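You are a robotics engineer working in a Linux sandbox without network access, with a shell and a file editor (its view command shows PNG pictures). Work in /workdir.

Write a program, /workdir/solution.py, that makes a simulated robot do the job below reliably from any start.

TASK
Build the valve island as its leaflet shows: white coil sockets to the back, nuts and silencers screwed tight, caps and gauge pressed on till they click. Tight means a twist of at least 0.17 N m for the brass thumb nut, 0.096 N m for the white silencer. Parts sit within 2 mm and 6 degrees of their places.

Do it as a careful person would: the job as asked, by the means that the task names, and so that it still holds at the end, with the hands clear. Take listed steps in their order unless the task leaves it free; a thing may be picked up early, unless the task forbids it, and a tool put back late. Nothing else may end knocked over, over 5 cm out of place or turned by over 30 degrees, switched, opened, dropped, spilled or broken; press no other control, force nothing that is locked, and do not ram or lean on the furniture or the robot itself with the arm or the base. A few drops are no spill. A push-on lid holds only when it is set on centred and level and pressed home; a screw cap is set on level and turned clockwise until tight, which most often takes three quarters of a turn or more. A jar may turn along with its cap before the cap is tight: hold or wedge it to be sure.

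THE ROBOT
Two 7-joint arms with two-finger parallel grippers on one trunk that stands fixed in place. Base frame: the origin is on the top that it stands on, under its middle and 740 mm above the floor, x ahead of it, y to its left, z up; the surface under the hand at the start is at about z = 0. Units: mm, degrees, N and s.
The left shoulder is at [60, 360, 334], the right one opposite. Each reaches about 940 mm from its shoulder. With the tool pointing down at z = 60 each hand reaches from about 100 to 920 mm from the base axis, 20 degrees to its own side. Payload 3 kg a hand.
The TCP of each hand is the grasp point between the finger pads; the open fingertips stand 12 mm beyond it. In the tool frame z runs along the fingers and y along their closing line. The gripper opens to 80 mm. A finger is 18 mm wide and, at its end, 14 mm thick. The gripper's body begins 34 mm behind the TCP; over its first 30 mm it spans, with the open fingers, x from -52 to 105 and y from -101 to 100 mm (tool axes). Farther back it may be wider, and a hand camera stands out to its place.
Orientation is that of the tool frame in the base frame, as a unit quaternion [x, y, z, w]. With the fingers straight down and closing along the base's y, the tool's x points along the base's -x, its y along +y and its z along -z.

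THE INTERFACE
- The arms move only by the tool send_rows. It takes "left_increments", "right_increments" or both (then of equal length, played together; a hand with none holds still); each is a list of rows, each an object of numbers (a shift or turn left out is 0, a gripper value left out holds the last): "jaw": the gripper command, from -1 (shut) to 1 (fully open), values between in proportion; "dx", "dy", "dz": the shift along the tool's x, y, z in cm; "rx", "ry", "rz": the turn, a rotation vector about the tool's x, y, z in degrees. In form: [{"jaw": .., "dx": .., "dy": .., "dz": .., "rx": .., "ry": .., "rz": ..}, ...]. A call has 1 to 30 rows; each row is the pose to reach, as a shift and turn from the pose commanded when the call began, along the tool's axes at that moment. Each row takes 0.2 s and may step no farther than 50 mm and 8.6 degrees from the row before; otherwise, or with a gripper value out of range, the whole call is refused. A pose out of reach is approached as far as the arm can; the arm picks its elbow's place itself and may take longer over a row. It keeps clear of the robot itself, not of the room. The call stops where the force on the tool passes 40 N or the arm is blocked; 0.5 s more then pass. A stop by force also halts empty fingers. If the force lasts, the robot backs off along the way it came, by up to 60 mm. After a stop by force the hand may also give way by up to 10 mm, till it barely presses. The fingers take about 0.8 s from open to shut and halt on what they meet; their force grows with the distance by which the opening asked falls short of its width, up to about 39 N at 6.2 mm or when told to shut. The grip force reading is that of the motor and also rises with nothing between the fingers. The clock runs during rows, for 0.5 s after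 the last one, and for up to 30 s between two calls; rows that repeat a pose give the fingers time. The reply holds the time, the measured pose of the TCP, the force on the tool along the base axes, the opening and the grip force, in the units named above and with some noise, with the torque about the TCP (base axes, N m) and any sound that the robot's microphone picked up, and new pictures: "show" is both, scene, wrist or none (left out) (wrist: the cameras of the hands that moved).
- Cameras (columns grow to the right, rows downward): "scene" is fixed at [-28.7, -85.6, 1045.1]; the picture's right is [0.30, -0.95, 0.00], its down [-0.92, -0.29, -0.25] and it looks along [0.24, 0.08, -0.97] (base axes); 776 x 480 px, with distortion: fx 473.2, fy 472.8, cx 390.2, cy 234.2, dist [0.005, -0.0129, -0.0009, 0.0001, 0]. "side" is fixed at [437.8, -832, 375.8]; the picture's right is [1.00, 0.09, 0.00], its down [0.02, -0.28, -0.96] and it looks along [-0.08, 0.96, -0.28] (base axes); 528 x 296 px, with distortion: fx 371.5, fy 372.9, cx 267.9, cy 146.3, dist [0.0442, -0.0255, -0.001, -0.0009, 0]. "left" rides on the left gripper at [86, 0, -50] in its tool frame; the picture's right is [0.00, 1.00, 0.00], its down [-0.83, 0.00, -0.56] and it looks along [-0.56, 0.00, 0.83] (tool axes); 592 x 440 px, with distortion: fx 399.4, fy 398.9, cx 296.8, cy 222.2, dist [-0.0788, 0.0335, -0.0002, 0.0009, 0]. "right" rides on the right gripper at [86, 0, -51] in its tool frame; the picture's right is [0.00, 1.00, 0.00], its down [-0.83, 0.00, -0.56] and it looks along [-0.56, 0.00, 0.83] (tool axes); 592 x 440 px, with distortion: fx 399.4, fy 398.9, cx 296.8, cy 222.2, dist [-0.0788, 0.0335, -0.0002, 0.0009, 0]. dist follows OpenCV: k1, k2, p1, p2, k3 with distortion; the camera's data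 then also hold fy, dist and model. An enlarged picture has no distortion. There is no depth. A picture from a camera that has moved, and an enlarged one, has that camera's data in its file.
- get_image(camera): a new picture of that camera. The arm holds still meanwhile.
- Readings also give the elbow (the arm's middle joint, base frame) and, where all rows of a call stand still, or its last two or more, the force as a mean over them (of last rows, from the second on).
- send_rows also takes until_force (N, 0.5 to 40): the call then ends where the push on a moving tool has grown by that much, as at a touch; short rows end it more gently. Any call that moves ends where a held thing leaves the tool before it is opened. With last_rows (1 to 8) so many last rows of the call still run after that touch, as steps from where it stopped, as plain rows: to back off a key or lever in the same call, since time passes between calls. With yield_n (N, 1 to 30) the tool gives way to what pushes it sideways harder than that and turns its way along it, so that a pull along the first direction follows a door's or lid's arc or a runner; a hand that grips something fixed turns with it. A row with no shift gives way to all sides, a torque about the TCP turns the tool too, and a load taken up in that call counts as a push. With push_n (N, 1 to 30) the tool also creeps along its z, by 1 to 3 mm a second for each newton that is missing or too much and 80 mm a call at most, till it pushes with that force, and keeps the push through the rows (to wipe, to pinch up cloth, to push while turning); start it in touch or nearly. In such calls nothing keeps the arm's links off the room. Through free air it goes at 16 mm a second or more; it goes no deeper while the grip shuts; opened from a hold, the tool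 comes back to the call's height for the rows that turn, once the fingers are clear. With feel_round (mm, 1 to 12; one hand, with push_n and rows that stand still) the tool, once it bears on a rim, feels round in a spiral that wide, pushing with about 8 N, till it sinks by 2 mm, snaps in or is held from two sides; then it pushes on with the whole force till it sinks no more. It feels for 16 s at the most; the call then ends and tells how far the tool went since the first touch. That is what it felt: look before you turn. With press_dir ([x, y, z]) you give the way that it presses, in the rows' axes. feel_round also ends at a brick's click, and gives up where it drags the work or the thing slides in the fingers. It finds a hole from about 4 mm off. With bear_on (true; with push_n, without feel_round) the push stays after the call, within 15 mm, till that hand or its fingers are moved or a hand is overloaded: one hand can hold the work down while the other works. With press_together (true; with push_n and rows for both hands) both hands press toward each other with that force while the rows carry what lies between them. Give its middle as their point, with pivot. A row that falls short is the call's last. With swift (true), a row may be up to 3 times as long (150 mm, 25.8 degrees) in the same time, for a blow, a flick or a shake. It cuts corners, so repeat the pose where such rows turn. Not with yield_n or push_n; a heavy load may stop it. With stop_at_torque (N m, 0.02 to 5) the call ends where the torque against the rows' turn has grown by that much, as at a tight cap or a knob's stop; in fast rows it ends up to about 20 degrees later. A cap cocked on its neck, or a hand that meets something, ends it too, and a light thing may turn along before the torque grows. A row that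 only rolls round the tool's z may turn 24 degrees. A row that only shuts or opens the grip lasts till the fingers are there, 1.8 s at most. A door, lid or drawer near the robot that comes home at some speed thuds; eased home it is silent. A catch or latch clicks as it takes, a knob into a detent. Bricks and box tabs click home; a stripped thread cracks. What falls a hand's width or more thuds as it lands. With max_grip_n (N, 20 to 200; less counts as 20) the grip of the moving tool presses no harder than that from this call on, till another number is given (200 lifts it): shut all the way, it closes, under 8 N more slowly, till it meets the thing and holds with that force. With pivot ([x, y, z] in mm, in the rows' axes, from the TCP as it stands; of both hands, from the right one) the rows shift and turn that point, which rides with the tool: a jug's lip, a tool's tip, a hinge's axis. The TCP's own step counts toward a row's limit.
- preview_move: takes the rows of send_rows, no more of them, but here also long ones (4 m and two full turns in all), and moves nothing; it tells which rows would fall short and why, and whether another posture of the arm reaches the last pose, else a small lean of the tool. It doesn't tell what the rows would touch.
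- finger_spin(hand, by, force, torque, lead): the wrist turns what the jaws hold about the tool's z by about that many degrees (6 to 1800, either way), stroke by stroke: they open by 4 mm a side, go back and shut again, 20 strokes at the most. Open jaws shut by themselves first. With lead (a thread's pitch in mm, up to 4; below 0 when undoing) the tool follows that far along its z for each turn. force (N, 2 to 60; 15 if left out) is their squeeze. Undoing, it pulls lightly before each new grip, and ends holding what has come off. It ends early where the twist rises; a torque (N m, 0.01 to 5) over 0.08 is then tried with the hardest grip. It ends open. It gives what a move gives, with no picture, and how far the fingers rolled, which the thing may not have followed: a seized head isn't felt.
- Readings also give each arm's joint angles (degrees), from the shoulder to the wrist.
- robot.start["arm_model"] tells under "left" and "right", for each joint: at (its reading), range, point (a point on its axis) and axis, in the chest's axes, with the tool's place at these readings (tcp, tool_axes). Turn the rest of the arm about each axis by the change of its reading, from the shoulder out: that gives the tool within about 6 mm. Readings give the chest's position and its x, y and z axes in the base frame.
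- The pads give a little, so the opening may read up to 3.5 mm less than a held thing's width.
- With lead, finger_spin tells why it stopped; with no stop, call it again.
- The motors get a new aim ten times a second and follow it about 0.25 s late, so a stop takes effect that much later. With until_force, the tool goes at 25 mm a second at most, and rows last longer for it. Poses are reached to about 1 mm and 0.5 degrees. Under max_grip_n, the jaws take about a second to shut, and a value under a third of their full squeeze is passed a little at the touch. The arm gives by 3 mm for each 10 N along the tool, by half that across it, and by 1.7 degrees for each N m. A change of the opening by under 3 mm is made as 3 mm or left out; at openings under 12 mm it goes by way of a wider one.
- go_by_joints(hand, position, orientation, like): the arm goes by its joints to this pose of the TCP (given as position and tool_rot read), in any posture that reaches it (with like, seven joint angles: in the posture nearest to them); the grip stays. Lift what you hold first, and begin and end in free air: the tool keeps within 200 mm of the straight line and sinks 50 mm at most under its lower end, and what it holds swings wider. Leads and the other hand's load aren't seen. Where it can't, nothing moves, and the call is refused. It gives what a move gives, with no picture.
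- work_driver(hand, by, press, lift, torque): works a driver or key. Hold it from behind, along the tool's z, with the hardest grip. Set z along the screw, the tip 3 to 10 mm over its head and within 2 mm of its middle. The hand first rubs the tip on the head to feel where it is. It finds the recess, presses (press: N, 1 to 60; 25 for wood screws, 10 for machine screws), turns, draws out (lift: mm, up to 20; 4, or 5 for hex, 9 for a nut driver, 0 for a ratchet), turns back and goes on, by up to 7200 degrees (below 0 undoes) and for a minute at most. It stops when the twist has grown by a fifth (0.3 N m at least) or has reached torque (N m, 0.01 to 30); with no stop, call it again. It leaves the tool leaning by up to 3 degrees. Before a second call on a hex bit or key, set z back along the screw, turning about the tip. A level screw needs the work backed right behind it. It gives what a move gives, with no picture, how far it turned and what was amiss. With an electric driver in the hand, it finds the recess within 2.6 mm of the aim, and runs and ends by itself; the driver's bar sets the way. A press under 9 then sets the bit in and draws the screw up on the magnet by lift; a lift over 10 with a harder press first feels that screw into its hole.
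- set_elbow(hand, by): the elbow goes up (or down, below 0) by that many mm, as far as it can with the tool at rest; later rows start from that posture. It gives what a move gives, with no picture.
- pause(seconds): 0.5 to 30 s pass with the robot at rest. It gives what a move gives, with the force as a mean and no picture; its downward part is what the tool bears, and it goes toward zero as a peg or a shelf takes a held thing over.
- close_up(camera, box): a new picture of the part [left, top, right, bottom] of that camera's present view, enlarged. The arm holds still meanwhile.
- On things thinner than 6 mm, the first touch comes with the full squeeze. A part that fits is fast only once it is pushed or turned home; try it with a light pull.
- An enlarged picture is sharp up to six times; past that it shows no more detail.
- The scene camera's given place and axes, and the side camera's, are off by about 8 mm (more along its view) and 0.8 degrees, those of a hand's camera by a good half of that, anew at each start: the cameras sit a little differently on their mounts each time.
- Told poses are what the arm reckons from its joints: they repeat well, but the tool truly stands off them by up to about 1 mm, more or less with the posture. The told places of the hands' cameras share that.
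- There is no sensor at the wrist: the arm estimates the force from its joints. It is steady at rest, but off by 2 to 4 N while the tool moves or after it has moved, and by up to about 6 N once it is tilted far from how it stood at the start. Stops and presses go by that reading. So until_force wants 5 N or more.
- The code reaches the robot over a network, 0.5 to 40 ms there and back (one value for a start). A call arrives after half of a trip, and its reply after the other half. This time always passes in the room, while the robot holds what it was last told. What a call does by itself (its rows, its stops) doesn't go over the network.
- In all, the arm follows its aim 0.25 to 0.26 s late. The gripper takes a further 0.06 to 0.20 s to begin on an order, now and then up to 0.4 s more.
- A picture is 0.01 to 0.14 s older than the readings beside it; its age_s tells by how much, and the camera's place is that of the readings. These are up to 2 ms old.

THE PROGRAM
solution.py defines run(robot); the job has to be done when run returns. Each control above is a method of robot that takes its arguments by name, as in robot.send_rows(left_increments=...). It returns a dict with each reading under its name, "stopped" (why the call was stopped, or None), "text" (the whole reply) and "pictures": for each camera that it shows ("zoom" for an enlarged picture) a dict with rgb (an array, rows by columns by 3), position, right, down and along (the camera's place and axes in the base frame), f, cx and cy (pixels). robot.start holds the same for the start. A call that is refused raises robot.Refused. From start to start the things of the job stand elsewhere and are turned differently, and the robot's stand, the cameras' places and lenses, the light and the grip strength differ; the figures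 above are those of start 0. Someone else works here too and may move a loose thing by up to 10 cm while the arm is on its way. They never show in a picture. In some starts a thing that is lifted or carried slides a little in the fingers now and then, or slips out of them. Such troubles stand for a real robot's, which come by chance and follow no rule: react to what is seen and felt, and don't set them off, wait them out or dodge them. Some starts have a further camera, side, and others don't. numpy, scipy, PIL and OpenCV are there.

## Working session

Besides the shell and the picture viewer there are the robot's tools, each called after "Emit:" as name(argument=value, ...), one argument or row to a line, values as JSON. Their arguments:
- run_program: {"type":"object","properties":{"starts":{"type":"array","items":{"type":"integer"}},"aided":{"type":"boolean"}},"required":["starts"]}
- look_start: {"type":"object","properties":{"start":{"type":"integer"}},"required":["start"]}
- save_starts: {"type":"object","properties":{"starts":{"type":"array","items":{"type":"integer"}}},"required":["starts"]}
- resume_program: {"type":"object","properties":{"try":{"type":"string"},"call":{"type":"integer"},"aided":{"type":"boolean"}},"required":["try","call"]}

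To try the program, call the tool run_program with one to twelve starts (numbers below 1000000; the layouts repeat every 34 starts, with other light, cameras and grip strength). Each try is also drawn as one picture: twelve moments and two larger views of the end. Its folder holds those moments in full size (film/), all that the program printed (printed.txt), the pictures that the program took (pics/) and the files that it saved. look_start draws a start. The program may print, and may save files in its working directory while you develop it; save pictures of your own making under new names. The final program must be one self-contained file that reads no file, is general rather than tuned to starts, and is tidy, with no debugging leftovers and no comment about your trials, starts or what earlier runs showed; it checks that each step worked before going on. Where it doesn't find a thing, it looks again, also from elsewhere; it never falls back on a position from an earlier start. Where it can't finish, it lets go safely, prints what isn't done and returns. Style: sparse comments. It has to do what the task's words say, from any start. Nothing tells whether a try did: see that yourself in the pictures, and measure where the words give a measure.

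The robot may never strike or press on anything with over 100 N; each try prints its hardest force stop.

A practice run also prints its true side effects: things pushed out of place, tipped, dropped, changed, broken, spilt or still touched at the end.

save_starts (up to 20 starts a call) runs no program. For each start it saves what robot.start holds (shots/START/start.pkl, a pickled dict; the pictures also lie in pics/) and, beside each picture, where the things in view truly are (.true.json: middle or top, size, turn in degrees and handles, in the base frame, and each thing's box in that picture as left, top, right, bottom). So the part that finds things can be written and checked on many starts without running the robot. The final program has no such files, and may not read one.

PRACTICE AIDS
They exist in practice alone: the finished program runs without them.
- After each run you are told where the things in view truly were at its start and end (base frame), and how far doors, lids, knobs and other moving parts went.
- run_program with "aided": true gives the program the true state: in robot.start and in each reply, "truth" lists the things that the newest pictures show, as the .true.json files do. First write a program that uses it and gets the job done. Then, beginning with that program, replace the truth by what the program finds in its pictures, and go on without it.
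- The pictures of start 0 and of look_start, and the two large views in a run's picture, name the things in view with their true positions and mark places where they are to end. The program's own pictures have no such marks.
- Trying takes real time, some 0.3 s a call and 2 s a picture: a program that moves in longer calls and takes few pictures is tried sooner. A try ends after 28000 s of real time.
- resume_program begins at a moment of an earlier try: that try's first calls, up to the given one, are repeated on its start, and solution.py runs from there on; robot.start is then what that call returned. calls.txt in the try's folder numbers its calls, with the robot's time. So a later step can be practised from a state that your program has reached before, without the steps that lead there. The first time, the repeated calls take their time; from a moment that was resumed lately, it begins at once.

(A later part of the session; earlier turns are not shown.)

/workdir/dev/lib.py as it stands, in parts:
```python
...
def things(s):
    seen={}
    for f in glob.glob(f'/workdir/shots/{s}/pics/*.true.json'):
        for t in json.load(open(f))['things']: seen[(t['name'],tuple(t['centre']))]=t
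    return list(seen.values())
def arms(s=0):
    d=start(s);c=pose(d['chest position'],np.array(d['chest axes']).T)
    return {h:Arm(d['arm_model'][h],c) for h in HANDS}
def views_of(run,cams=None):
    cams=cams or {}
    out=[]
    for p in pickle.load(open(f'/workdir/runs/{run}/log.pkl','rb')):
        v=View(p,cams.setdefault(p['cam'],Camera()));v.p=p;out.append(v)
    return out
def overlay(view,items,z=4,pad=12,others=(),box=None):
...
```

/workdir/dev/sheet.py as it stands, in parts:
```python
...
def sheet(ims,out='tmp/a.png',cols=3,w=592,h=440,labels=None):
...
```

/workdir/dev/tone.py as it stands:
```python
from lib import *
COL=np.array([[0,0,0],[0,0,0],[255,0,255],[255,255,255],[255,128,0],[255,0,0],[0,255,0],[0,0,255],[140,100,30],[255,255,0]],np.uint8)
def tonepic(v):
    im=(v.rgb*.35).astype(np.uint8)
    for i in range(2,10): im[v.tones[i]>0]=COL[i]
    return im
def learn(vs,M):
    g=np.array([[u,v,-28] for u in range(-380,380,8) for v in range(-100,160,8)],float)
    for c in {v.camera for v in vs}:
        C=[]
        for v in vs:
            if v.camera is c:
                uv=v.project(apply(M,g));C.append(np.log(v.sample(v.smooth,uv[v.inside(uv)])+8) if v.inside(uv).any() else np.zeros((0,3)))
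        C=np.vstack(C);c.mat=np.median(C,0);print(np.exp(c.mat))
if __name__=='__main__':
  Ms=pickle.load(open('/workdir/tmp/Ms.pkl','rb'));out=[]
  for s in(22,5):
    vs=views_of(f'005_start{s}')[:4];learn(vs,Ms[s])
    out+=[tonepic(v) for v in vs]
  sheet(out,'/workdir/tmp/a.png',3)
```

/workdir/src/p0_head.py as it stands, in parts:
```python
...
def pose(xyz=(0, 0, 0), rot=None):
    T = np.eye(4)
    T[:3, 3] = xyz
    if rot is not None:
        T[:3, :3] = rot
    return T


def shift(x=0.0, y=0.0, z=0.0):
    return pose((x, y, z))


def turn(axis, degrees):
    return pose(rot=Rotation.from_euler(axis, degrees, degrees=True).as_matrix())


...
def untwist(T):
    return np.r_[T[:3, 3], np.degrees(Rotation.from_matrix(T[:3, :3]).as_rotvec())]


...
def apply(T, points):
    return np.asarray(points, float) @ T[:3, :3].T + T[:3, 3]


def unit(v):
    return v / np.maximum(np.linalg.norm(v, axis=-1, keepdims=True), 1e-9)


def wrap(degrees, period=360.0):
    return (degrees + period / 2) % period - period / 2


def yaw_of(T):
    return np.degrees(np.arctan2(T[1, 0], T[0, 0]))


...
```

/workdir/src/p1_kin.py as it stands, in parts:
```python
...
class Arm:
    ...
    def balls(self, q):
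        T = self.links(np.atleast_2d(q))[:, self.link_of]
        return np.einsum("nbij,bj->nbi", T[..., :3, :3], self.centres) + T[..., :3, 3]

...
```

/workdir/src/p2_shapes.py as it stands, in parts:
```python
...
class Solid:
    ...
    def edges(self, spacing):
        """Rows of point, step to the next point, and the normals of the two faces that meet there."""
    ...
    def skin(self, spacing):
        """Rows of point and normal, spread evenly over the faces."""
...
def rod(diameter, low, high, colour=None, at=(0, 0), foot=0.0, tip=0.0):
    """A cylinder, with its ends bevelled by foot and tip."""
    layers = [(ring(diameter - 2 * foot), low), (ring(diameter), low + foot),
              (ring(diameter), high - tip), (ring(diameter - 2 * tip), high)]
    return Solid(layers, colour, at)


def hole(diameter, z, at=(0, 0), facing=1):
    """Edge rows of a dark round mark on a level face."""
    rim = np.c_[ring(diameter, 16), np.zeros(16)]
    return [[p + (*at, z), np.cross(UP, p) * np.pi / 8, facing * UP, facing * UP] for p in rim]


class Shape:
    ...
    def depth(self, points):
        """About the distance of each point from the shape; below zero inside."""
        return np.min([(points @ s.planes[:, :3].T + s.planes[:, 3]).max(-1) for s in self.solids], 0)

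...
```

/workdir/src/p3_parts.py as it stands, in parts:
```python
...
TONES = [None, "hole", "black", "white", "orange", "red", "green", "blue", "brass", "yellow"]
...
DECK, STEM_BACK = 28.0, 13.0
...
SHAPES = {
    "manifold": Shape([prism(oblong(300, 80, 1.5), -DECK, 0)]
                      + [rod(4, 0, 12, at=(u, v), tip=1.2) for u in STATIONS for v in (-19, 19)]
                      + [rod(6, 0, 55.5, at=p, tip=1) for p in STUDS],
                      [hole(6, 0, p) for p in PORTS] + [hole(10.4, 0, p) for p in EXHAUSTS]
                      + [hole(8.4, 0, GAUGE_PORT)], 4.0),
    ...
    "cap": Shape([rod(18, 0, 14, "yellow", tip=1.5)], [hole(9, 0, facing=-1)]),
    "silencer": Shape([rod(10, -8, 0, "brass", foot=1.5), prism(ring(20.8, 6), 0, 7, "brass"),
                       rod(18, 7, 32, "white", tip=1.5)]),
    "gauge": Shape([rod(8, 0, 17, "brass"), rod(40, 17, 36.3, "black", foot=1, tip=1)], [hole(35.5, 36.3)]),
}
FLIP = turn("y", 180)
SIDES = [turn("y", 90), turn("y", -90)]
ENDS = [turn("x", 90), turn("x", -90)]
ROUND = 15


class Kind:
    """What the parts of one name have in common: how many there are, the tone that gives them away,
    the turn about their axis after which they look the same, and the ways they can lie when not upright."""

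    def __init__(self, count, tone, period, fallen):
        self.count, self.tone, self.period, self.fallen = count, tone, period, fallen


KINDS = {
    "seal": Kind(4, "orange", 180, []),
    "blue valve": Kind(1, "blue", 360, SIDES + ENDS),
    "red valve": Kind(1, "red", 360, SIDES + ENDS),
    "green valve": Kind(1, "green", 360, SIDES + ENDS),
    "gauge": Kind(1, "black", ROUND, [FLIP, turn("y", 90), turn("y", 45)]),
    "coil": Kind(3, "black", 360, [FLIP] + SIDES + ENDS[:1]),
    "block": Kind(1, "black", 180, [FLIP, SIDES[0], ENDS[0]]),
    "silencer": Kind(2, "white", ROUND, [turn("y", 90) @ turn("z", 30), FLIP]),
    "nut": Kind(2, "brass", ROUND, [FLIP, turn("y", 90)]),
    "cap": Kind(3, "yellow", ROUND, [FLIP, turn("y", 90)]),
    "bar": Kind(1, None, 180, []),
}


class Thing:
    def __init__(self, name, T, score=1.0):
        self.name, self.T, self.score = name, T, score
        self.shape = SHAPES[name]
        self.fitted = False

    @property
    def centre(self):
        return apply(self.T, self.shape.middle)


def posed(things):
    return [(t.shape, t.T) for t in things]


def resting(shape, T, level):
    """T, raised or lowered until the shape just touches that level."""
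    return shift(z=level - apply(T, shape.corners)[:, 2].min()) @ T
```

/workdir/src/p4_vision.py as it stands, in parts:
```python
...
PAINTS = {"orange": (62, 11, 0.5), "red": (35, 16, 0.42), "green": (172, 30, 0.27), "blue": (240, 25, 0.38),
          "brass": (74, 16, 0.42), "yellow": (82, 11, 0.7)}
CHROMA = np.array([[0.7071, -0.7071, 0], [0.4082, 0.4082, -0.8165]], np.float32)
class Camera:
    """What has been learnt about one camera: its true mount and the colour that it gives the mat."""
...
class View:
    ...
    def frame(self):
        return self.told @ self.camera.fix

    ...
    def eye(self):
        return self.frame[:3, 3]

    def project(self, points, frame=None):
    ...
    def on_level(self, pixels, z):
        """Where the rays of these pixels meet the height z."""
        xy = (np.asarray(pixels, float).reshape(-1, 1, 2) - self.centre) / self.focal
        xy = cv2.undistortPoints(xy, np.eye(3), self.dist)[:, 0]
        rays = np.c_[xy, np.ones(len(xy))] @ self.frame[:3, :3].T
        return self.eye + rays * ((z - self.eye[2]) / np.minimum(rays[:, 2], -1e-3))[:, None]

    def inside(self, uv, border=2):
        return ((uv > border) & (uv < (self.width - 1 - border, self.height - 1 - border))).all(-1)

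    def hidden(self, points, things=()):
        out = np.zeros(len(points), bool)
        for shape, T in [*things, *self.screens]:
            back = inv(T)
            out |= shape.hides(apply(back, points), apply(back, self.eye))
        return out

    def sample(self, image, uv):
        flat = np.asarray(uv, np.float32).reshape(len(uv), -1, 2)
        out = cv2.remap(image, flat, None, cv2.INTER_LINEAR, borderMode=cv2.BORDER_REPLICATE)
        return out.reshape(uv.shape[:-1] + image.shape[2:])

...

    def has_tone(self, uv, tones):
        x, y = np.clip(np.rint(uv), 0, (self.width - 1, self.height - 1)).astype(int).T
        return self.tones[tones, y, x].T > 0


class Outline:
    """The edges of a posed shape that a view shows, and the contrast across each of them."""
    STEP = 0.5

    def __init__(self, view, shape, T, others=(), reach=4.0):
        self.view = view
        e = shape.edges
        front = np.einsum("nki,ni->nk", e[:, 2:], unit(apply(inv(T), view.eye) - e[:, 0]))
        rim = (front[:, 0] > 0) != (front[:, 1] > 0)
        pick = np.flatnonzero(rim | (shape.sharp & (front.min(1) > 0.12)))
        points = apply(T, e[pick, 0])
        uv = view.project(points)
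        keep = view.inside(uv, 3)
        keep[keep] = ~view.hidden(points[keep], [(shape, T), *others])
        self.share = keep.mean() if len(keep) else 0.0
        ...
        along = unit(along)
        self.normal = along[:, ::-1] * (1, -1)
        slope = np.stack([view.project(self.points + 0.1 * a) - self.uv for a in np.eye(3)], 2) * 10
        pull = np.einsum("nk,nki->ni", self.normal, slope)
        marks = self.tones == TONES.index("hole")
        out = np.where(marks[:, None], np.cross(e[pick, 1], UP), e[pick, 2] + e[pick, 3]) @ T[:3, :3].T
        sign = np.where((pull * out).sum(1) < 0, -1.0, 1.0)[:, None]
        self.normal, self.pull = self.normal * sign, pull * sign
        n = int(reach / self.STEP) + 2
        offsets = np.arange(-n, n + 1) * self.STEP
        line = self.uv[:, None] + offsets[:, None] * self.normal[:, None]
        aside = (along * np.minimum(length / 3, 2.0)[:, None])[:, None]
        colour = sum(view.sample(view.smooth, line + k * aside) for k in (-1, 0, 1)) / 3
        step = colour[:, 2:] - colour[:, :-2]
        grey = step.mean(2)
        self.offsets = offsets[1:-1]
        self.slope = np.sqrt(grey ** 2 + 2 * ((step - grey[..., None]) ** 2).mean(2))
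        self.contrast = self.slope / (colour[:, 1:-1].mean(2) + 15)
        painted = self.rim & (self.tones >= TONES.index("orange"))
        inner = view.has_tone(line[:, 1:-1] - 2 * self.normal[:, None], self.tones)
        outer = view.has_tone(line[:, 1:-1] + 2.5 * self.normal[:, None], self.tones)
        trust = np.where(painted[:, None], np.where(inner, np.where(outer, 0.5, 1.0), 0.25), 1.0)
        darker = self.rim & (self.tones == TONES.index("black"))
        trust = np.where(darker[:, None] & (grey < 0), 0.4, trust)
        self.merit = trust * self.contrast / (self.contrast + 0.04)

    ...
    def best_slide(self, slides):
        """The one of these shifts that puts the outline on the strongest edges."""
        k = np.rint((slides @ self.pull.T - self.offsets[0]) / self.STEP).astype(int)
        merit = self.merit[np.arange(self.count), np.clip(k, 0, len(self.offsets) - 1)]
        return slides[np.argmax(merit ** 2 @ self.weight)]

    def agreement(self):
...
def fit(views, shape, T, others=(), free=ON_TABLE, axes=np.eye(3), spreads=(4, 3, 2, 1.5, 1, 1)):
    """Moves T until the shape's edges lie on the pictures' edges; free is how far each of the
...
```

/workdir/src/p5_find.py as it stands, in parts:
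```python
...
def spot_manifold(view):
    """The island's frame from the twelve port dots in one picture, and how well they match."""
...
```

View /workdir/tmp/a.png

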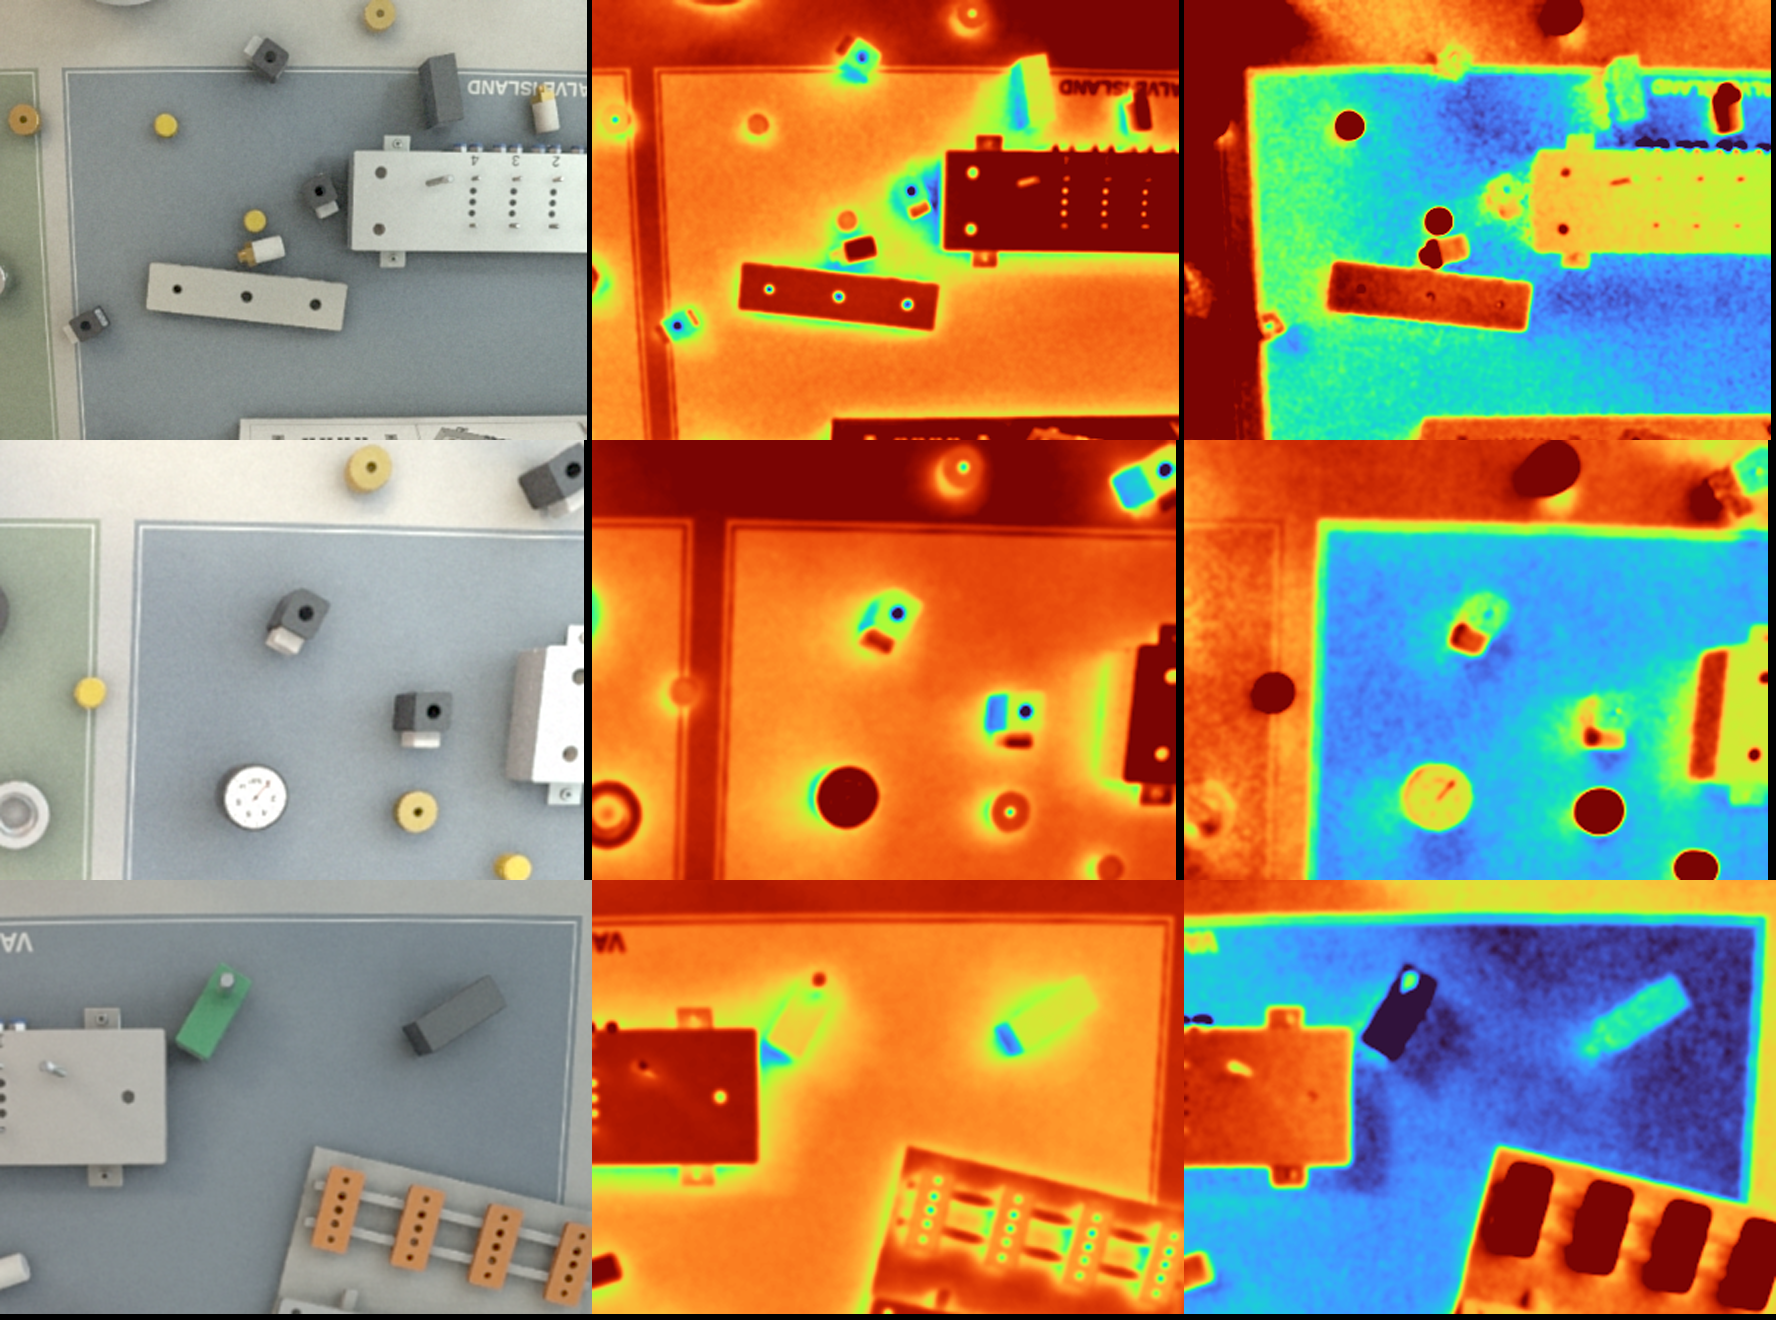

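```bash
cd /workdir; python3 - <<'E'
p='/workdir/src/p3_parts.py';s=open(p).read()
s=s.replace('''rod(40, 17, 36.3, "black", foot=1, tip=1)], [hole(35.5, 36.3)]),''','''rod(40, 17, 36, "black", foot=1, tip=1),
                    rod(35.5, 36, 36.4, "white")]),''')
a=s.index('class Kind:');b=s.index('class Thing:')
s=s[:a]+'''class Kind:
    """What the parts of one name have in common: how many there are, the tones and patch sizes that give
    them away, the turn about their axis after which they are the same, and the ways they can have fallen."""

    def __init__(self, count, patches, period, fallen):
        self.count, self.patches, self.period, self.fallen = count, patches, period, fallen


KINDS = {
    "seal": Kind(4, {"orange": 26}, 180, []),
    "bar": Kind(1, {}, 180, []),
    "blue valve": Kind(1, {"blue": 30}, 360, SIDES + ENDS),
    "red valve": Kind(1, {"red": 30}, 360, SIDES + ENDS),
    "green valve": Kind(1, {"green": 30}, 360, SIDES + ENDS),
    "silencer": Kind(2, {"brass": 10, "white": 18}, ROUND, [turn("y", 90) @ turn("z", 30), FLIP]),
    "cap": Kind(3, {"yellow": 18}, ROUND, [FLIP, turn("y", 90)]),
    "nut": Kind(2, {"brass": 24}, ROUND, [FLIP, turn("y", 90)]),
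    "gauge": Kind(1, {"white": 34, "black": 30}, ROUND, [FLIP, turn("y", 90), turn("y", 45)]),
    "coil": Kind(3, {"black": 20}, 360, [FLIP] + SIDES + ENDS[:1]),
    "block": Kind(1, {"black": 28}, 180, [FLIP, SIDES[0], ENDS[0]]),
}


'''+s[b:]
s=s.replace('ROUND = 15','ROUND = 1')
open(p,'w').write(s)
p='/workdir/src/p2_shapes.py';s=open(p).read()
s+='''

class Balls:
    """Part of the robot, as far as it blocks the view."""

    def __init__(self, centres, radii):
        self.centres, self.radii = centres, radii

    def hides(self, points, eye):
        way, off = unit(points - eye), self.centres - eye
        along = way @ off.T
        return ((along > 0) & ((off * off).sum(1) - along ** 2 < self.radii ** 2)).any(1)
'''
open(p,'w').write(s)
p='/workdir/src/p4_vision.py';s=open(p).read()
a=s.index('    @property\n    def tones');b=s.index('    def has_tone')
s=s[:a]+'''    @property
    def colours(self):
        """Log colour, with the mat's brightness at zero and the camera's cast taken out."""
        return np.log(self.smooth + 8) - (self.camera.mat + (0.1, 0.0, -0.02)).astype(np.float32)

    @property
    def tones(self):
        """One plane for each tone: 1 where the pixel may have it."""
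        if "tones" not in self.cache:
            colours = self.colours
            chroma, light = colours @ CHROMA.T, colours.mean(2)
            hue = np.degrees(np.arctan2(chroma[..., 1], chroma[..., 0]))
            strength = np.linalg.norm(chroma, axis=2)
            planes = {None: light < -99, "hole": light < -99, "black": (light < -0.12) & (strength < 0.24),
                      "white": (light > -0.05) & (strength < 0.3) & (chroma[..., 1] > -0.05)}
            for name, (middle, spread, least) in PAINTS.items():
                planes[name] = (abs(wrap(hue - middle)) < spread) & (strength > least)
            self.cache["tones"] = np.stack([planes[t] for t in TONES]).astype(np.uint8)
        return self.cache["tones"]

'''+s[b:]
s=s.replace('''        """The one of these shifts that puts the outline on the strongest edges."""''','''        """The one of these shifts that puts the outline on the strongest edges, and their merit."""''')
s=s.replace('''        return slides[np.argmax(merit ** 2 @ self.weight)]''','''        total = merit @ self.weight / self.weight.sum()
        return slides[np.argmax(total)], total.max()''')
s=s.replace("self.contrast / (self.contrast + 0.04)","self.contrast / (self.contrast + 0.03)")
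s=s.replace("grey ** 2 + 2 * ((step","grey ** 2 + 4 * ((step")
s+='''

def tone_fill(view, shape, T, others=()):
    """How much of what should be seen of the shape has the right tone, each tone counting alike."""
    points = apply(T, shape.skin[:, 0])
    facing = (shape.skin[:, 1] @ T[:3, :3].T * unit(view.eye - points)).sum(1)
    uv = view.project(points)
    keep = (facing > 0.2) & (shape.skin_tones > 0) & view.inside(uv)
    if others is not None:
        keep[keep] = ~view.hidden(points[keep], [(shape, T), *others])
    if not keep.any():
        return 1.0
    tones, area = shape.skin_tones[keep], facing[keep]
    total = np.bincount(tones, area)
    right = np.bincount(tones, area * view.has_tone(uv[keep], tones))
    weight = np.minimum(total / total.sum(), 0.2)
    return float((right / np.maximum(total, 1e-6)) @ weight / weight.sum())


def rate(views, shape, T, others=()):
    """From 0 to 1, how well the pictures bear out the shape at T."""
    total, weights, most = 0.0, 1e-6, 0.0
    for view in views:
        o = Outline(view, shape, T, others, 3.0)
        if o.count >= 12:
            painted = o.rim & (o.tones >= TONES.index("orange"))
            spill = view.has_tone(o.uv[painted] + 4 * o.normal[painted], o.tones[painted]).sum() / o.rim.sum()
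            weight = o.weight.sum() * o.share
            total += weight * o.agreement() * (0.2 + 0.8 * tone_fill(view, shape, T, others)) * (1 - spill)
            weights += weight
            most = max(most, o.share)
    return total / weights * min(1.0, most / 0.4)
'''
s=s.replace("/ o.rim.sum()","/ (o.rim.sum() + 1)")
open(p,'w').write(s)
E
cat >> src/p5_find.py <<'E'


def patches(view, tone, size, z):
    """Pixels in the middle of patches of that tone and about that size, the clearest first."""
    key = (tone, size)
    if key not in view.cache:
        plane = view.tones[TONES.index(tone)].astype(np.float32)
        colours = view.colours
        if tone == "black":
            feature = plane * (np.clip(-colours.mean(2), 0, 1) + np.clip(4 * (colours @ (1, 0, -1) + 0.1), 0, 0.5))
        elif tone == "white":
            feature = np.clip(colours.mean(2), -0.5, 1)
        else:
            feature = plane
        reach = (view.eye[2] - z) / max(-view.frame[2, 2], 0.5)
        sigma = 0.3 * size * view.focal[0] / reach
        near, wide = (cv2.GaussianBlur(np.float32(feature), (0, 0), s) for s in (sigma, 2 * sigma))
        peak = near - (1.0 if tone == "white" else 0.5) * wide
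        top = (peak == cv2.dilate(peak, np.ones((int(3 * sigma) | 1,) * 2))) & (peak > 0.13)
        rows, cols = np.nonzero(top & (cv2.blur(plane, (int(2 * sigma) | 1,) * 2) > 0.35))
        view.cache[key] = np.c_[cols, rows][np.argsort(-peak[rows, cols])]
    return view.cache[key]


def attitudes(name, fallen):
    """The orientations to try for a part."""
    kind = KINDS[name]
    rests = [np.eye(4)] + (kind.fallen if fallen else [])
    if name == "silencer":
        rests = kind.fallen if fallen else kind.fallen[:1]
    out = []
    for rest in rests:
        standing = abs(rest[2, 2]) > 0.99
        span = kind.period if standing or name == "block" else 360
        out += [turn("z", yaw) @ rest for yaw in range(0, span, 15)]
    return out


def match_patch(views, view, pixel, name, tone, level, others, fallen):
    """The best pose for a part that lies on that level and shows its tone at that pixel."""
    shape = SHAPES[name]
    steps = np.arange(-9.0, 9.1, 1.0)
    slides = np.array([(x, y, 0) for x in steps for y in steps if x * x + y * y < 90])
    guesses = []
    for R in attitudes(name, fallen):
        T = resting(shape, R, level)
        T = shift(*(view.on_level(pixel, level + 15)[0] - apply(T, shape.middle))[:2]) @ T
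        facing = np.maximum(shape.skin[:, 1] @ T[:3, :3].T @ unit(view.eye - T[:3, 3]), 0)
        weight = facing * (shape.skin_tones == TONES.index(tone))
        if weight.sum() > 1:
            middle = apply(T, weight @ shape.skin[:, 0] / weight.sum())
            T = shift(*(view.on_level(pixel, middle[2])[0] - middle)[:2]) @ T
            scale = view.focal[0] / np.linalg.norm(view.eye - middle)
            o = Outline(view, shape, T, others, 10 * scale, max(0.5, scale / 2))
            if o.count >= 12:
                slide, merit = o.best_slide(slides)
                T = shift(*slide) @ T
                guesses.append((merit * (0.2 + 0.8 * tone_fill(view, shape, T, None)), scale, T))
    guesses.sort(key=lambda g: -g[0])
    best = None
    for merit, scale, T in guesses[:6 if fallen else 4]:
        if merit < max(0.25, 0.75 * guesses[0][0]):
            break
        seeing = [v for v in views if v.inside(v.project(T[:3, 3]), -20)]
        T = fit([view], shape, T, others, spreads=np.maximum(scale, 1) * np.array([3, 2, 1.2]))
        T = fit(seeing, shape, T, others, spreads=(2.5, 1.5, 1))
        score = rate(seeing, shape, T, others)
        if best is None or score > best.score:
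            best = Thing(name, T, score)
    return best


def overlap(a, b):
    """Whether two things would take up the same room."""
    if np.linalg.norm(a.centre - b.centre) > a.shape.radius + b.shape.radius:
        return False
    return b.shape.depth(apply(inv(b.T) @ a.T, a.shape.cloud)).min() < -3


def candidates(views, name, known, level, near=None, radius=1e4, fallen=False):
    """Places where a part of that name may lie on that level, the best first."""
    others, seeds = posed(known), []
    height = level + SHAPES[name].middle[2]
    for view in views:
        for tone, size in KINDS[name].patches.items():
            pixels = patches(view, tone, size, height)
            if len(pixels):
                points = view.on_level(pixels, height)
                keep = view.inside(pixels, 5) & ~view.hidden(points, others) & on_bench(points)
                if near is not None:
                    keep &= np.linalg.norm((points - near)[:, :2], axis=1) < radius
                seeds += [(np.linalg.norm(p - view.eye), p, view, px, tone)
                          for p, px in zip(points[keep], pixels[keep])]
    seeds.sort(key=lambda s: s[0])
    found, tried = [], []
    for _, point, view, pixel, tone in seeds:
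        if any(t.score > 0.6 and np.linalg.norm(t.centre - point) < 18 for t in found) \
                or sum(np.linalg.norm(p - point) < 12 for p in tried) >= 2:
            continue
        tried.append(point)
        thing = match_patch(views, view, pixel, name, tone, level, others, fallen)
        if thing and thing.score > 0.2 and not any(overlap(thing, t) for t in known):
            found.append(thing)
    return sorted(found, key=lambda t: -t.score)


def on_bench(points):
    return (points[:, 0] > -110) & (points[:, 0] < 720) & (abs(points[:, 1]) < 1000)


def find_drilled(views, name, known, level):
    """A grey bar or block on that level, by the two dark holes farthest apart in its top."""
    shape, others, best = SHAPES[name], posed(known), None
    top, span = level + shape.corners[:, 2].max(), {"bar": 176.0, "holder": 120.6}[name]
    for view in views:
        light = view.colours.mean(2)
        size = int(14 * view.focal[0] / (view.eye[2] - top)) | 1
        dark = cv2.morphologyEx(light, cv2.MORPH_BLACKHAT, cv2.getStructuringElement(cv2.MORPH_ELLIPSE, (size, size)))
        dark = cv2.GaussianBlur(dark, (0, 0), size / 8)
        rows, cols = np.nonzero((dark == cv2.dilate(dark, np.ones((size, size)))) & (dark > 0.17))
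        if len(rows) < 2:
            continue
        dots = view.on_level(np.c_[cols, rows], top)
        dots = dots[~view.hidden(dots, others) & on_bench(dots)]
        for i, j in zip(*np.nonzero(np.triu(abs(np.linalg.norm(dots[:, None] - dots, axis=2) - span) < 5))):
            way = dots[j] - dots[i]
            T = shift(*(dots[i] + way / 2)[:2], level) @ turn("z", np.degrees(np.arctan2(way[1], way[0])))
            between = view.project(dots[i] + np.r_[0.1:0.35:6j, 0.65:0.9:6j][:, None] * way)
            if view.has_tone(between, TONES.index("white")).mean() < 0.7 or rate([view], shape, T, others) < 0.2:
                continue
            T = fit(views, shape, fit([view], shape, T, others, spreads=(2, 1)), others, spreads=(3, 2, 1))
            score = rate(views, shape, T, others)
            if best is None or score > best.score:
                best = Thing(name, T, score)
    return best if best and best.score > 0.45 else None


def find_leaflet(views, island, lefts):
    """A leaflet standing behind the island, with its left end somewhere in that range."""
    rim = np.array([(u, 5, 9) for u in np.linspace(-200, 200, 17)]
                   + [(u, 0.5 * r, 0.866 * r) for u in (-203, 203) for r in (30, 60, 90, 120)])
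    mat = np.array([(u, -6, 0) for u in np.linspace(-200, 200, 17)]
                   + [(u, v, 0) for u in (-217, 217) for v in (0, 5, 10, 15)])
    guesses = np.array([island @ shift(u + 210, v, -DECK) @ turn("z", yaw) for u in np.arange(*lefts, 6.0)
                        for v in range(120, 280, 5) for yaw in (-6, -4, -2, 0, 2, 4, 6)])
    points = np.einsum("nij,pj->npi", guesses[:, :3, :3], np.vstack([rim, mat])) + guesses[:, None, :3, 3]
    total = np.zeros(len(guesses))
    for view in views:
        uv = view.project(points)
        light, seen = np.clip(view.sample(view.colours.mean(2), uv), 0, 0.6), view.inside(uv)
        total += ((light[:, :len(rim)] - light[:, len(rim):]) * seen[:, :len(rim)] * seen[:, len(rim):]).sum(1)
    T = fit(views, SHAPES["leaflet"], guesses[np.argmax(total)], spreads=(3, 2, 1))
    return Thing("leaflet", T, total.max())
E
python3 - <<'E'
p='/workdir/src/p4_vision.py';s=open(p).read()
s=s.replace('''    STEP = 0.5

    def __init__(self, view, shape, T, others=(), reach=4.0):
        self.view = view
''','''
    def __init__(self, view, shape, T, others=(), reach=4.0, step=0.5):
        self.step = step
''').replace('self.STEP','self.step').replace("        step = colour[:, 2:] - colour[:, :-2]\n        grey = step.mean(2)","        change = colour[:, 2:] - colour[:, :-2]\n        grey = change.mean(2)").replace("((step - grey[..., None])","((change - grey[..., None])")
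open(p,'w').write(s)
E
cd dev; cat > det0.py <<'E'
from tone import *
def screens(v,A):
    r=v.p['read'];h=v.p['cam'];T=pose(r[h+'_position'],Rotation.from_quat(r[h+'_tool_rot']).as_matrix());o=r[h+'_opening']/2
    out=[(SHAPES['finger'],T@turn('z',a)@shift(y=o)) for a in(0,180)]
    for k,a in A.items():
        b=a.balls(np.array(r[k+'_joint angles']))[0];keep=a.link_of<(5 if k==h else 9)
        out.append((Balls(np.vstack([b[keep],a.foot[:,:3]]),np.r_[a.radii[keep],a.foot[:,3]]),np.eye(4)))
    out.append((Balls(MAST_BALLS[:,:3],MAST_BALLS[:,3]),np.eye(4)))
    v.screens=out
Ms=pickle.load(open('/workdir/tmp/Ms.pkl','rb'));out=[]
for s in(22,5):
    vs=views_of(f'005_start{s}')[:4];A=arms(s)
    for v in vs: screens(v,A)
    M=shift(*Ms[s][:2,3],28)@turn('z',-90)
    for v in vs:
        v.camera=Camera()
    for h in HANDS:
        c=Camera();sp=[(spot_manifold(v),v) for v in vs if v.p['cam']==h];(sc,T),v=max(sp,key=lambda x:x[0][0])
        T=fit([v],SHAPES['manifold'],T,free=(9,9,9,.5,.5,5));c.fix=inv(v.told)@M@inv(T)@v.told;print(h,sc,untwist(c.fix))
        for v in vs:
            if v.p['cam']==h:v.camera=c
    learn(vs,M);t0=time.time()
    known=[Thing('manifold',M),Thing('fittings',M),find_leaflet(vs,M,(-380,-100)),find_leaflet(vs,M,(420,540))]
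    print([(untwist(inv(M)@k.T)[[0,1,5]],round(k.score,1)) for k in known[2:]],time.time()-t0)
    for n,l in(('holder',0),('bar',14)):
        k=find_drilled(vs,n,known,l);print(n,k and (k.centre,k.score),time.time()-t0)
        if k: known.append(k)
    for n,kind in KINDS.items():
        if n=='bar':continue
        c=candidates(vs,n,known,14 if n=='seal' else 0);acc=[]
        for k in c:
            if not any(overlap(k,a) for a in acc): acc.append(k)
        print(n,[(k.centre[:2].round().tolist(),round(yaw_of(k.T)),round(k.score,2)) for k in acc],round(time.time()-t0,1))
        known+=[k for k in acc if k.score>.45][:kind.count]
    print([(t['name'][:9],t['centre'][:2],t['yaw']) for t in things(s)])
    out+=[overlay(v,posed(known[2:]),2,box=(0,0,592,440)) for v in vs[:3]]
sheet(out,'/workdir/tmp/a.png',2,888,660)
E
python3 det0.py
```

```text
left 0.7046972513198853 [ -1.91 -16.32  -2.97  -0.01  -0.58   0.17]
right 0.5245862007141113 [29.18 23.33 14.78  0.11  0.1  -0.23]
[124.22 135.83 141.57]
[ 89.78  99.32 103.17]
[(array([-75.71, 214.63,   1.  ]), np.float64(18.8)), (array([660.29, 243.66,  -0.27]), np.float64(11.9))] 0.6600587368011475
holder (array([461.28, -11.04,   7.5 ]), np.float64(0.5547723518421008)) 3.1140177249908447
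bar (array([436.67, 547.53,  18.  ]), np.float64(0.838144901758736)) 6.471866846084595
seal [([350.0, 487.0], 77, np.float64(0.89)), ([362.0, 538.0], 77, np.float64(0.87)), ([374.0, 589.0], 77, np.float64(0.81)), ([386.0, 640.0], 77, np.float64(0.79))] 6.7
blue valve [([98.0, 658.0], -156, np.float64(0.77)), ([419.0, -479.0], -55, np.float64(0.27)), ([419.0, -399.0], -59, np.float64(0.26)), ([414.0, -309.0], -35, np.float64(0.23))] 7.5
red valve [([453.0, 312.0], 17, np.float64(0.75))] 8.2
green valve [([229.0, 409.0], 58, np.float64(0.79))] 8.5
silencer [([333.0, 487.0], -63, np.float64(0.46)), ([380.0, 479.0], 65, np.float64(0.46)), ([255.0, -590.0], 163, np.float64(0.46)), ([150.0, 13.0], 130, np.float64(0.45)), ([150.0, 13.0], 130, np.float64(0.43)), ([394.0, 266.0], -162, np.float64(0.37)), ([394.0, 266.0], -162, np.float64(0.37)), ([280.0, -152.0], 108, np.float64(0.34)), ([270.0, -517.0], -179, np.float64(0.33)), ([270.0, -460.0], -179, np.float64(0.31)), ([-87.0, 170.0], 26, np.float64(0.29)), ([152.0, 87.0], 89, np.float64(0.27)), ([208.0, 154.0], -35, np.float64(0.25)), ([359.0, -51.0], -67, np.float64(0.21)), ([378.0, 947.0], -1, np.float64(0.21)), ([270.0, -419.0], -179, np.float64(0.2))] 17.8
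cap [([305.0, -162.0], -2, np.float64(0.35)), ([271.0, -157.0], 0, np.float64(0.33)), ([216.0, 162.0], 2, np.float64(0.28)), ([378.0, 87.0], -1, np.float64(0.26)), ([216.0, 197.0], 3, np.float64(0.25)), ([411.0, 114.0], -2, np.float64(0.24))] 18.0
nut [([139.0, 4.0], 0, np.float64(0.8)), ([173.0, -1.0], -4, np.float64(0.48)), ([374.0, 44.0], 0, np.float64(0.26)), ([341.0, 49.0], 0, np.float64(0.21))] 18.4
gauge [([365.0, -67.0], -2, np.float64(0.42)), ([261.0, -231.0], 2, np.float64(0.29)), ([219.0, -228.0], 7, np.float64(0.28)), ([615.0, 624.0], -4, np.float64(0.28)), ([133.0, 78.0], -3, np.float64(0.27)), ([236.0, 535.0], 5, np.float64(0.26)), ([390.0, 277.0], 3, np.float64(0.24)), ([360.0, 506.0], -9, np.float64(0.23)), ([338.0, -208.0], -3, np.float64(0.22)), ([317.0, 29.0], -8, np.float64(0.22)), ([282.0, -495.0], 6, np.float64(0.21)), ([488.0, -11.0], -1, np.float64(0.2))] 19.8
coil [([146.0, 85.0], -55, np.float64(0.8)), ([689.0, 12.0], -76, np.float64(0.52)), ([636.0, 32.0], -46, np.float64(0.48)), ([-111.0, 684.0], 90, np.float64(0.47)), ([262.0, -42.0], -117, np.float64(0.45)), ([82.0, 946.0], 0, np.float64(0.44)), ([229.0, -36.0], -117, np.float64(0.44)), ([436.0, 949.0], 28, np.float64(0.42)), ([385.0, 914.0], -3, np.float64(0.42)), ([615.0, 633.0], -21, np.float64(0.4)), ([286.0, -490.0], 84, np.float64(0.4)), ([430.0, 848.0], -77, np.float64(0.39)), ([-99.0, 173.0], -90, np.float64(0.38)), ([695.0, -213.0], -93, np.float64(0.38)), ([627.0, -20.0], -152, np.float64(0.38)), ([426.0, -394.0], -100, np.float64(0.38)), ([592.0, 678.0], 22, np.float64(0.37)), ([318.0, 41.0], -89, np.float64(0.37)), ([284.0, 47.0], -89, np.float64(0.36)), ([666.0, 561.0], -178, np.float64(0.36)), ([238.0, 547.0], 31, np.float64(0.36)), ([236.0, -223.0], -46, np.float64(0.35)), ([374.0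, 962.0], -141, np.float64(0.35)), ([26.0, 946.0], 1, np.float64(0.35)), ([380.0, 613.0], -106, np.float64(0.34)), ([352.0, -453.0], -90, np.float64(0.33)), ([424.0, -476.0], -107, np.float64(0.33)), ([279.0, -438.0], 113, np.float64(0.32)), ([546.0, -25.0], -96, np.float64(0.32)), ([347.0, 465.0], -93, np.float64(0.32)), ([345.0, 942.0], -88, np.float64(0.32)), ([354.0, 514.0], -108, np.float64(0.32)), ([359.0, 562.0], 76, np.float64(0.32)), ([365.0, -173.0], 21, np.float64(0.32)), ([604.0, 14.0], -41, np.float64(0.31)), ([197.0, 962.0], 0, np.float64(0.31)), ([361.0, -73.0], 21, np.float64(0.31)), ([394.0, 266.0], 21, np.float64(0.3)), ([172.0, 109.0], 125, np.float64(0.3)), ([376.0, -204.0], 57, np.float64(0.3)), ([265.0, -465.0], -21, np.float64(0.29)), ([266.0, -565.0], 77, np.float64(0.28)), ([352.0, -370.0], -90, np.float64(0.28)), ([421.0, -304.0], -67, np.float64(0.28)), ([398.0, 496.0], 79, np.float64(0.26)), ([483.0, 201.0], -120, np.float64(0.25)), ([221.0, -343.0], 90, np.float64(0.25)), ([333.0, -209.0], -8, np.float64(0.25)), ([306.0, -164.0], -25, np.float64(0.24)), ([668.0, -11.0], -85, np.float64(0.24)), ([284.0, -303.0], 149, np.float64(0.23)), ([531.0, 10.0], 107, np.float64(0.23)), ([416.0, 241.0], 151, np.float64(0.21)), ([413.0, 554.0], 119, np.float64(0.21)), ([276.0, -372.0], 102, np.float64(0.21))] 40.9
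block [([231.0, 555.0], 33, np.float64(0.82)), ([633.0, 634.0], 112, np.float64(0.54)), ([434.0, 864.0], 137, np.float64(0.54)), ([595.0, 660.0], 2, np.float64(0.46)), ([557.0, -30.0], 59, np.float64(0.45)), ([113.0, 941.0], 90, np.float64(0.45)), ([336.0, 955.0], 90, np.float64(0.44)), ([271.0, 955.0], 90, np.float64(0.38)), ([170.0, 941.0], 90, np.float64(0.37)), ([347.0, -476.0], 0, np.float64(0.33)), ([430.0, 312.0], 17, np.float64(0.32)), ([229.0, -227.0], 76, np.float64(0.31)), ([384.0, 285.0], 1, np.float64(0.31)), ([295.0, -431.0], 99, np.float64(0.28)), ([295.0, -493.0], 104, np.float64(0.27)), ([323.0, 36.0], 117, np.float64(0.25)), ([445.0, 506.0], 167, np.float64(0.25)), ([256.0, -39.0], 60, np.float64(0.25)), ([655.0, -13.0], 60, np.float64(0.24)), ([347.0, -363.0], 0, np.float64(0.24)), ([464.0, 587.0], 167, np.float64(0.23)), ([353.0, 512.0], 162, np.float64(0.21)), ([370.0, -79.0], 88, np.float64(0.2))] 48.9
[('orange se', [398.0, 640.0], -103.0), ('orange se', [387.0, 589.0], -103.0), ('orange se', [375.0, 539.0], -103.0), ('orange se', [363.0, 488.0], -103.0), ('blue valv', [111.0, 659.0], -156.0), ('red valve', [465.0, 314.0], 17.0), ('green val', [243.0, 409.0], 59.0), ('black bla', [245.0, 556.0], 33.0), ('clamp bar', [449.0, 548.0], -103.0), ('solenoid ', [158.0, 86.0], -56.0), ('solenoid ', [297.0, 14.0], -89.0), ('solenoid ', [242.0, -69.0], -116.0), ('brass thu', [354.0, 17.0], 53.0), ('brass thu', [151.0, -29.0], -82.0), ('yellow co', [228.0, 163.0], -137.0), ('yellow co', [390.0, 88.0], 98.0)]
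left 0.38810843229293823 [-198.67   98.98   18.34   -0.     -0.04    0.34]
right 0.7997552752494812 [ 6.05  2.32 -4.88 -0.04  0.25  0.13]
[ 92.16 102.83 102.73]
[125.   129.64 121.09]
[(array([ 31.93, 199.75,   0.2 ]), np.float64(19.0)), (array([691.61, 212.33,  -2.85]), np.float64(5.2))] 0.6686952114105225
holder (array([ 372.05, -256.65,    7.5 ]), np.float64(0.6053155120872553)) 3.561795234680176
bar (array([ 271.25, -119.62,   18.  ]), np.float64(0.5982667719612308)) 6.597668409347534
seal [([460.0, 195.0], 79, np.float64(0.45)), ([478.0, 183.0], 80, np.float64(0.35)), ([430.0, 42.0], 78, np.float64(0.34)), ([440.0, 93.0], 79, np.float64(0.34)), ([326.0, 244.0], 78, np.float64(0.33)), ([450.0, 144.0], 79, np.float64(0.32)), ([450.0, 144.0], 79, np.float64(0.32))] 7.9
blue valve [([381.0, -588.0], 85, np.float64(0.28))] 8.1
red valve [([181.0, 94.0], -178, np.float64(0.46)), ([309.0, -552.0], -51, np.float64(0.26))] 8.9
green valve [([305.0, 174.0], 175, np.float64(0.5))] 9.1
silencer [([54.0, 21.0], 90, np.float64(0.52)), ([336.0, -242.0], -166, np.float64(0.48)), ([336.0, -242.0], -166, np.float64(0.48)), ([53.0, -87.0], -177, np.float64(0.44)), ([213.0, -0.0], 104, np.float64(0.42)), ([213.0, -0.0], 104, np.float64(0.42)), ([-63.0, 22.0], -90, np.float64(0.34)), ([225.0, -437.0], 149, np.float64(0.34)), ([222.0, -331.0], -29, np.float64(0.32)), ([222.0, -331.0], -28, np.float64(0.31)), ([550.0, -380.0], -151, np.float64(0.27)), ([154.0, -144.0], 102, np.float64(0.27)), ([349.0, 257.0], 169, np.float64(0.21)), ([490.0, 186.0], 75, np.float64(0.21)), ([490.0, 186.0], 75, np.float64(0.2)), ([307.0, 264.0], -134, np.float64(0.2))] 25.3
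cap [([55.0, -97.0], 2, np.float64(0.68)), ([228.0, -323.0], 2, np.float64(0.5)), ([310.0, -246.0], 0, np.float64(0.5)), ([227.0, -324.0], 0, np.float64(0.49)), ([226.0, -444.0], -1, np.float64(0.46))] 25.5
nut [([224.0, -440.0], 1, np.float64(0.73)), ([139.0, -148.0], -1, np.float64(0.48)), ([475.0, 193.0], 0, np.float64(0.23))] 26.1
gauge [([527.0, -370.0], -2, np.float64(0.69)), ([364.0, -464.0], -7, np.float64(0.37)), ([528.0, -479.0], -1, np.float64(0.32)), ([303.0, -592.0], 0, np.float64(0.3)), ([219.0, -99.0], -3, np.float64(0.28)), ([220.0, -14.0], 0, np.float64(0.28)), ([350.0, -193.0], -5, np.float64(0.27)), ([531.0, 660.0], 1, np.float64(0.27)), ([238.0, -519.0], -5, np.float64(0.26)), ([482.0, -247.0], 5, np.float64(0.26)), ([406.0, -388.0], 3, np.float64(0.25)), ([186.0, -240.0], -5, np.float64(0.23)), ([344.0, -266.0], -1, np.float64(0.22)), ([472.0, -171.0], -3, np.float64(0.22))] 27.9
coil [([400.0, -395.0], -152, np.float64(0.87)), ([175.0, -241.0], 144, np.float64(0.69)), ([604.0, 670.0], -44, np.float64(0.54)), ([664.0, 701.0], -51, np.float64(0.52)), ([364.0, -453.0], 170, np.float64(0.52)), ([-65.0, 155.0], 148, np.float64(0.47)), ([185.0, -93.0], 28, np.float64(0.45)), ([489.0, -639.0], -84, np.float64(0.45)), ([234.0, -498.0], 133, np.float64(0.45)), ([547.0, 660.0], -88, np.float64(0.45)), ([226.0, -16.0], 1, np.float64(0.44)), ([176.0, 621.0], 101, np.float64(0.43)), ([678.0, -392.0], -91, np.float64(0.41)), ([643.0, -396.0], 170, np.float64(0.4)), ([78.0, 159.0], 83, np.float64(0.4)), ([344.0, -180.0], -92, np.float64(0.39)), ([663.0, 474.0], -89, np.float64(0.39)), ([695.0, 468.0], 27, np.float64(0.39)), ([492.0, -570.0], -119, np.float64(0.39)), ([492.0, -530.0], -60, np.float64(0.37)), ([207.0, -113.0], -74, np.float64(0.37)), ([567.0, 754.0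], -60, np.float64(0.37)), ([417.0, -626.0], 152, np.float64(0.36)), ([675.0, -445.0], -1, np.float64(0.35)), ([487.0, 640.0], -57, np.float64(0.35)), ([-89.0, 214.0], 36, np.float64(0.35)), ([649.0, 773.0], -55, np.float64(0.33)), ([564.0, -439.0], 34, np.float64(0.33)), ([633.0, 624.0], -86, np.float64(0.32)), ([336.0, -530.0], 144, np.float64(0.31)), ([485.0, 208.0], -97, np.float64(0.31)), ([621.0, 408.0], -49, np.float64(0.31)), ([341.0, -149.0], 1, np.float64(0.31)), ([419.0, -576.0], 178, np.float64(0.31)), ([540.0, 173.0], 92, np.float64(0.3)), ([301.0, -594.0], -132, np.float64(0.29)), ([344.0, -107.0], 170, np.float64(0.28)), ([356.0, 628.0], -92, np.float64(0.27)), ([474.0, 156.0], -100, np.float64(0.27)), ([425.0, 628.0], -91, np.float64(0.27)), ([447.0, -119.0], 147, np.float64(0.25)), ([611.0, 475.0], -20, np.float64(0.24)), ([318.0, 628.0], -91, np.float64(0.24)), ([563.0, 476.0], -13, np.float64(0.23)), ([477.0, 53.0], -109, np.float64(0.23)), ([269.0, 628.0], -92, np.float64(0.23)), ([439.0, -86.0], 67, np.float64(0.21)), ([594.0, 389.0], -89, np.float64(0.2)), ([425.0, 70.0], 73, np.float64(0.2))] 51.3
block [([657.0, -277.0], 89, np.float64(0.65)), ([671.0, -457.0], 0, np.float64(0.56)), ([248.0, -500.0], 153, np.float64(0.55)), ([211.0, -101.0], 136, np.float64(0.52)), ([316.0, -613.0], -2, np.float64(0.52)), ([549.0, 659.0], 86, np.float64(0.5)), ([188.0, 619.0], 90, np.float64(0.49)), ([483.0, -619.0], -1, np.float64(0.49)), ([-92.0, 224.0], 25, np.float64(0.47)), ([365.0, -448.0], 89, np.float64(0.46)), ([628.0, 762.0], 81, np.float64(0.45)), ([552.0, 744.0], 121, np.float64(0.44)), ([628.0, 415.0], 132, np.float64(0.42)), ([353.0, -519.0], 118, np.float64(0.4)), ([483.0, -546.0], -1, np.float64(0.38)), ([615.0, 470.0], 90, np.float64(0.37)), ([657.0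, 461.0], 0, np.float64(0.37)), ([326.0, 163.0], -5, np.float64(0.36)), ([364.0, -563.0], 123, np.float64(0.36)), ([532.0, -472.0], 152, np.float64(0.36)), ([273.0, -537.0], 41, np.float64(0.35)), ([336.0, -299.0], 174, np.float64(0.35)), ([416.0, 627.0], 90, np.float64(0.35)), ([427.0, -562.0], 165, np.float64(0.34)), ([273.0, 472.0], 90, np.float64(0.33)), ([263.0, 626.0], 90, np.float64(0.31)), ([497.0, 470.0], 90, np.float64(0.29)), ([346.0, -95.0], -180, np.float64(0.25)), ([445.0, -129.0], 0, np.float64(0.25)), ([471.0, 212.0], 80, np.float64(0.25)), ([580.0, 400.0], 90, np.float64(0.23)), ([433.0, 401.0], 90, np.float64(0.23)), ([400.0, -287.0], -6, np.float64(0.22)), ([408.0, -211.0], 174, np.float64(0.22)), ([329.0, 389.0], 89, np.float64(0.21))] 61.5
[('orange se', [359.0, 396.0], -101.0), ('orange se', [349.0, 345.0], -101.0), ('orange se', [339.0, 294.0], -101.0), ('orange se', [329.0, 243.0], -101.0), ('blue valv', [88.0, 171.0], -7.0), ('red valve', [184.0, 93.0], -177.0), ('green val', [205.0, 375.0], 175.0), ('black bla', [204.0, -98.0], 101.0), ('clamp bar', [413.0, 306.0], -101.0), ('solenoid ', [178.0, -242.0], 144.0), ('solenoid ', [289.0, -195.0], -65.0), ('solenoid ', [400.0, -399.0], -152.0), ('brass thu', [142.0, -149.0], -13.0), ('brass thu', [225.0, -444.0], -93.0), ('yellow co', [58.0, -100.0], 161.0), ('yellow co', [310.0, -251.0], 84.0)]
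```

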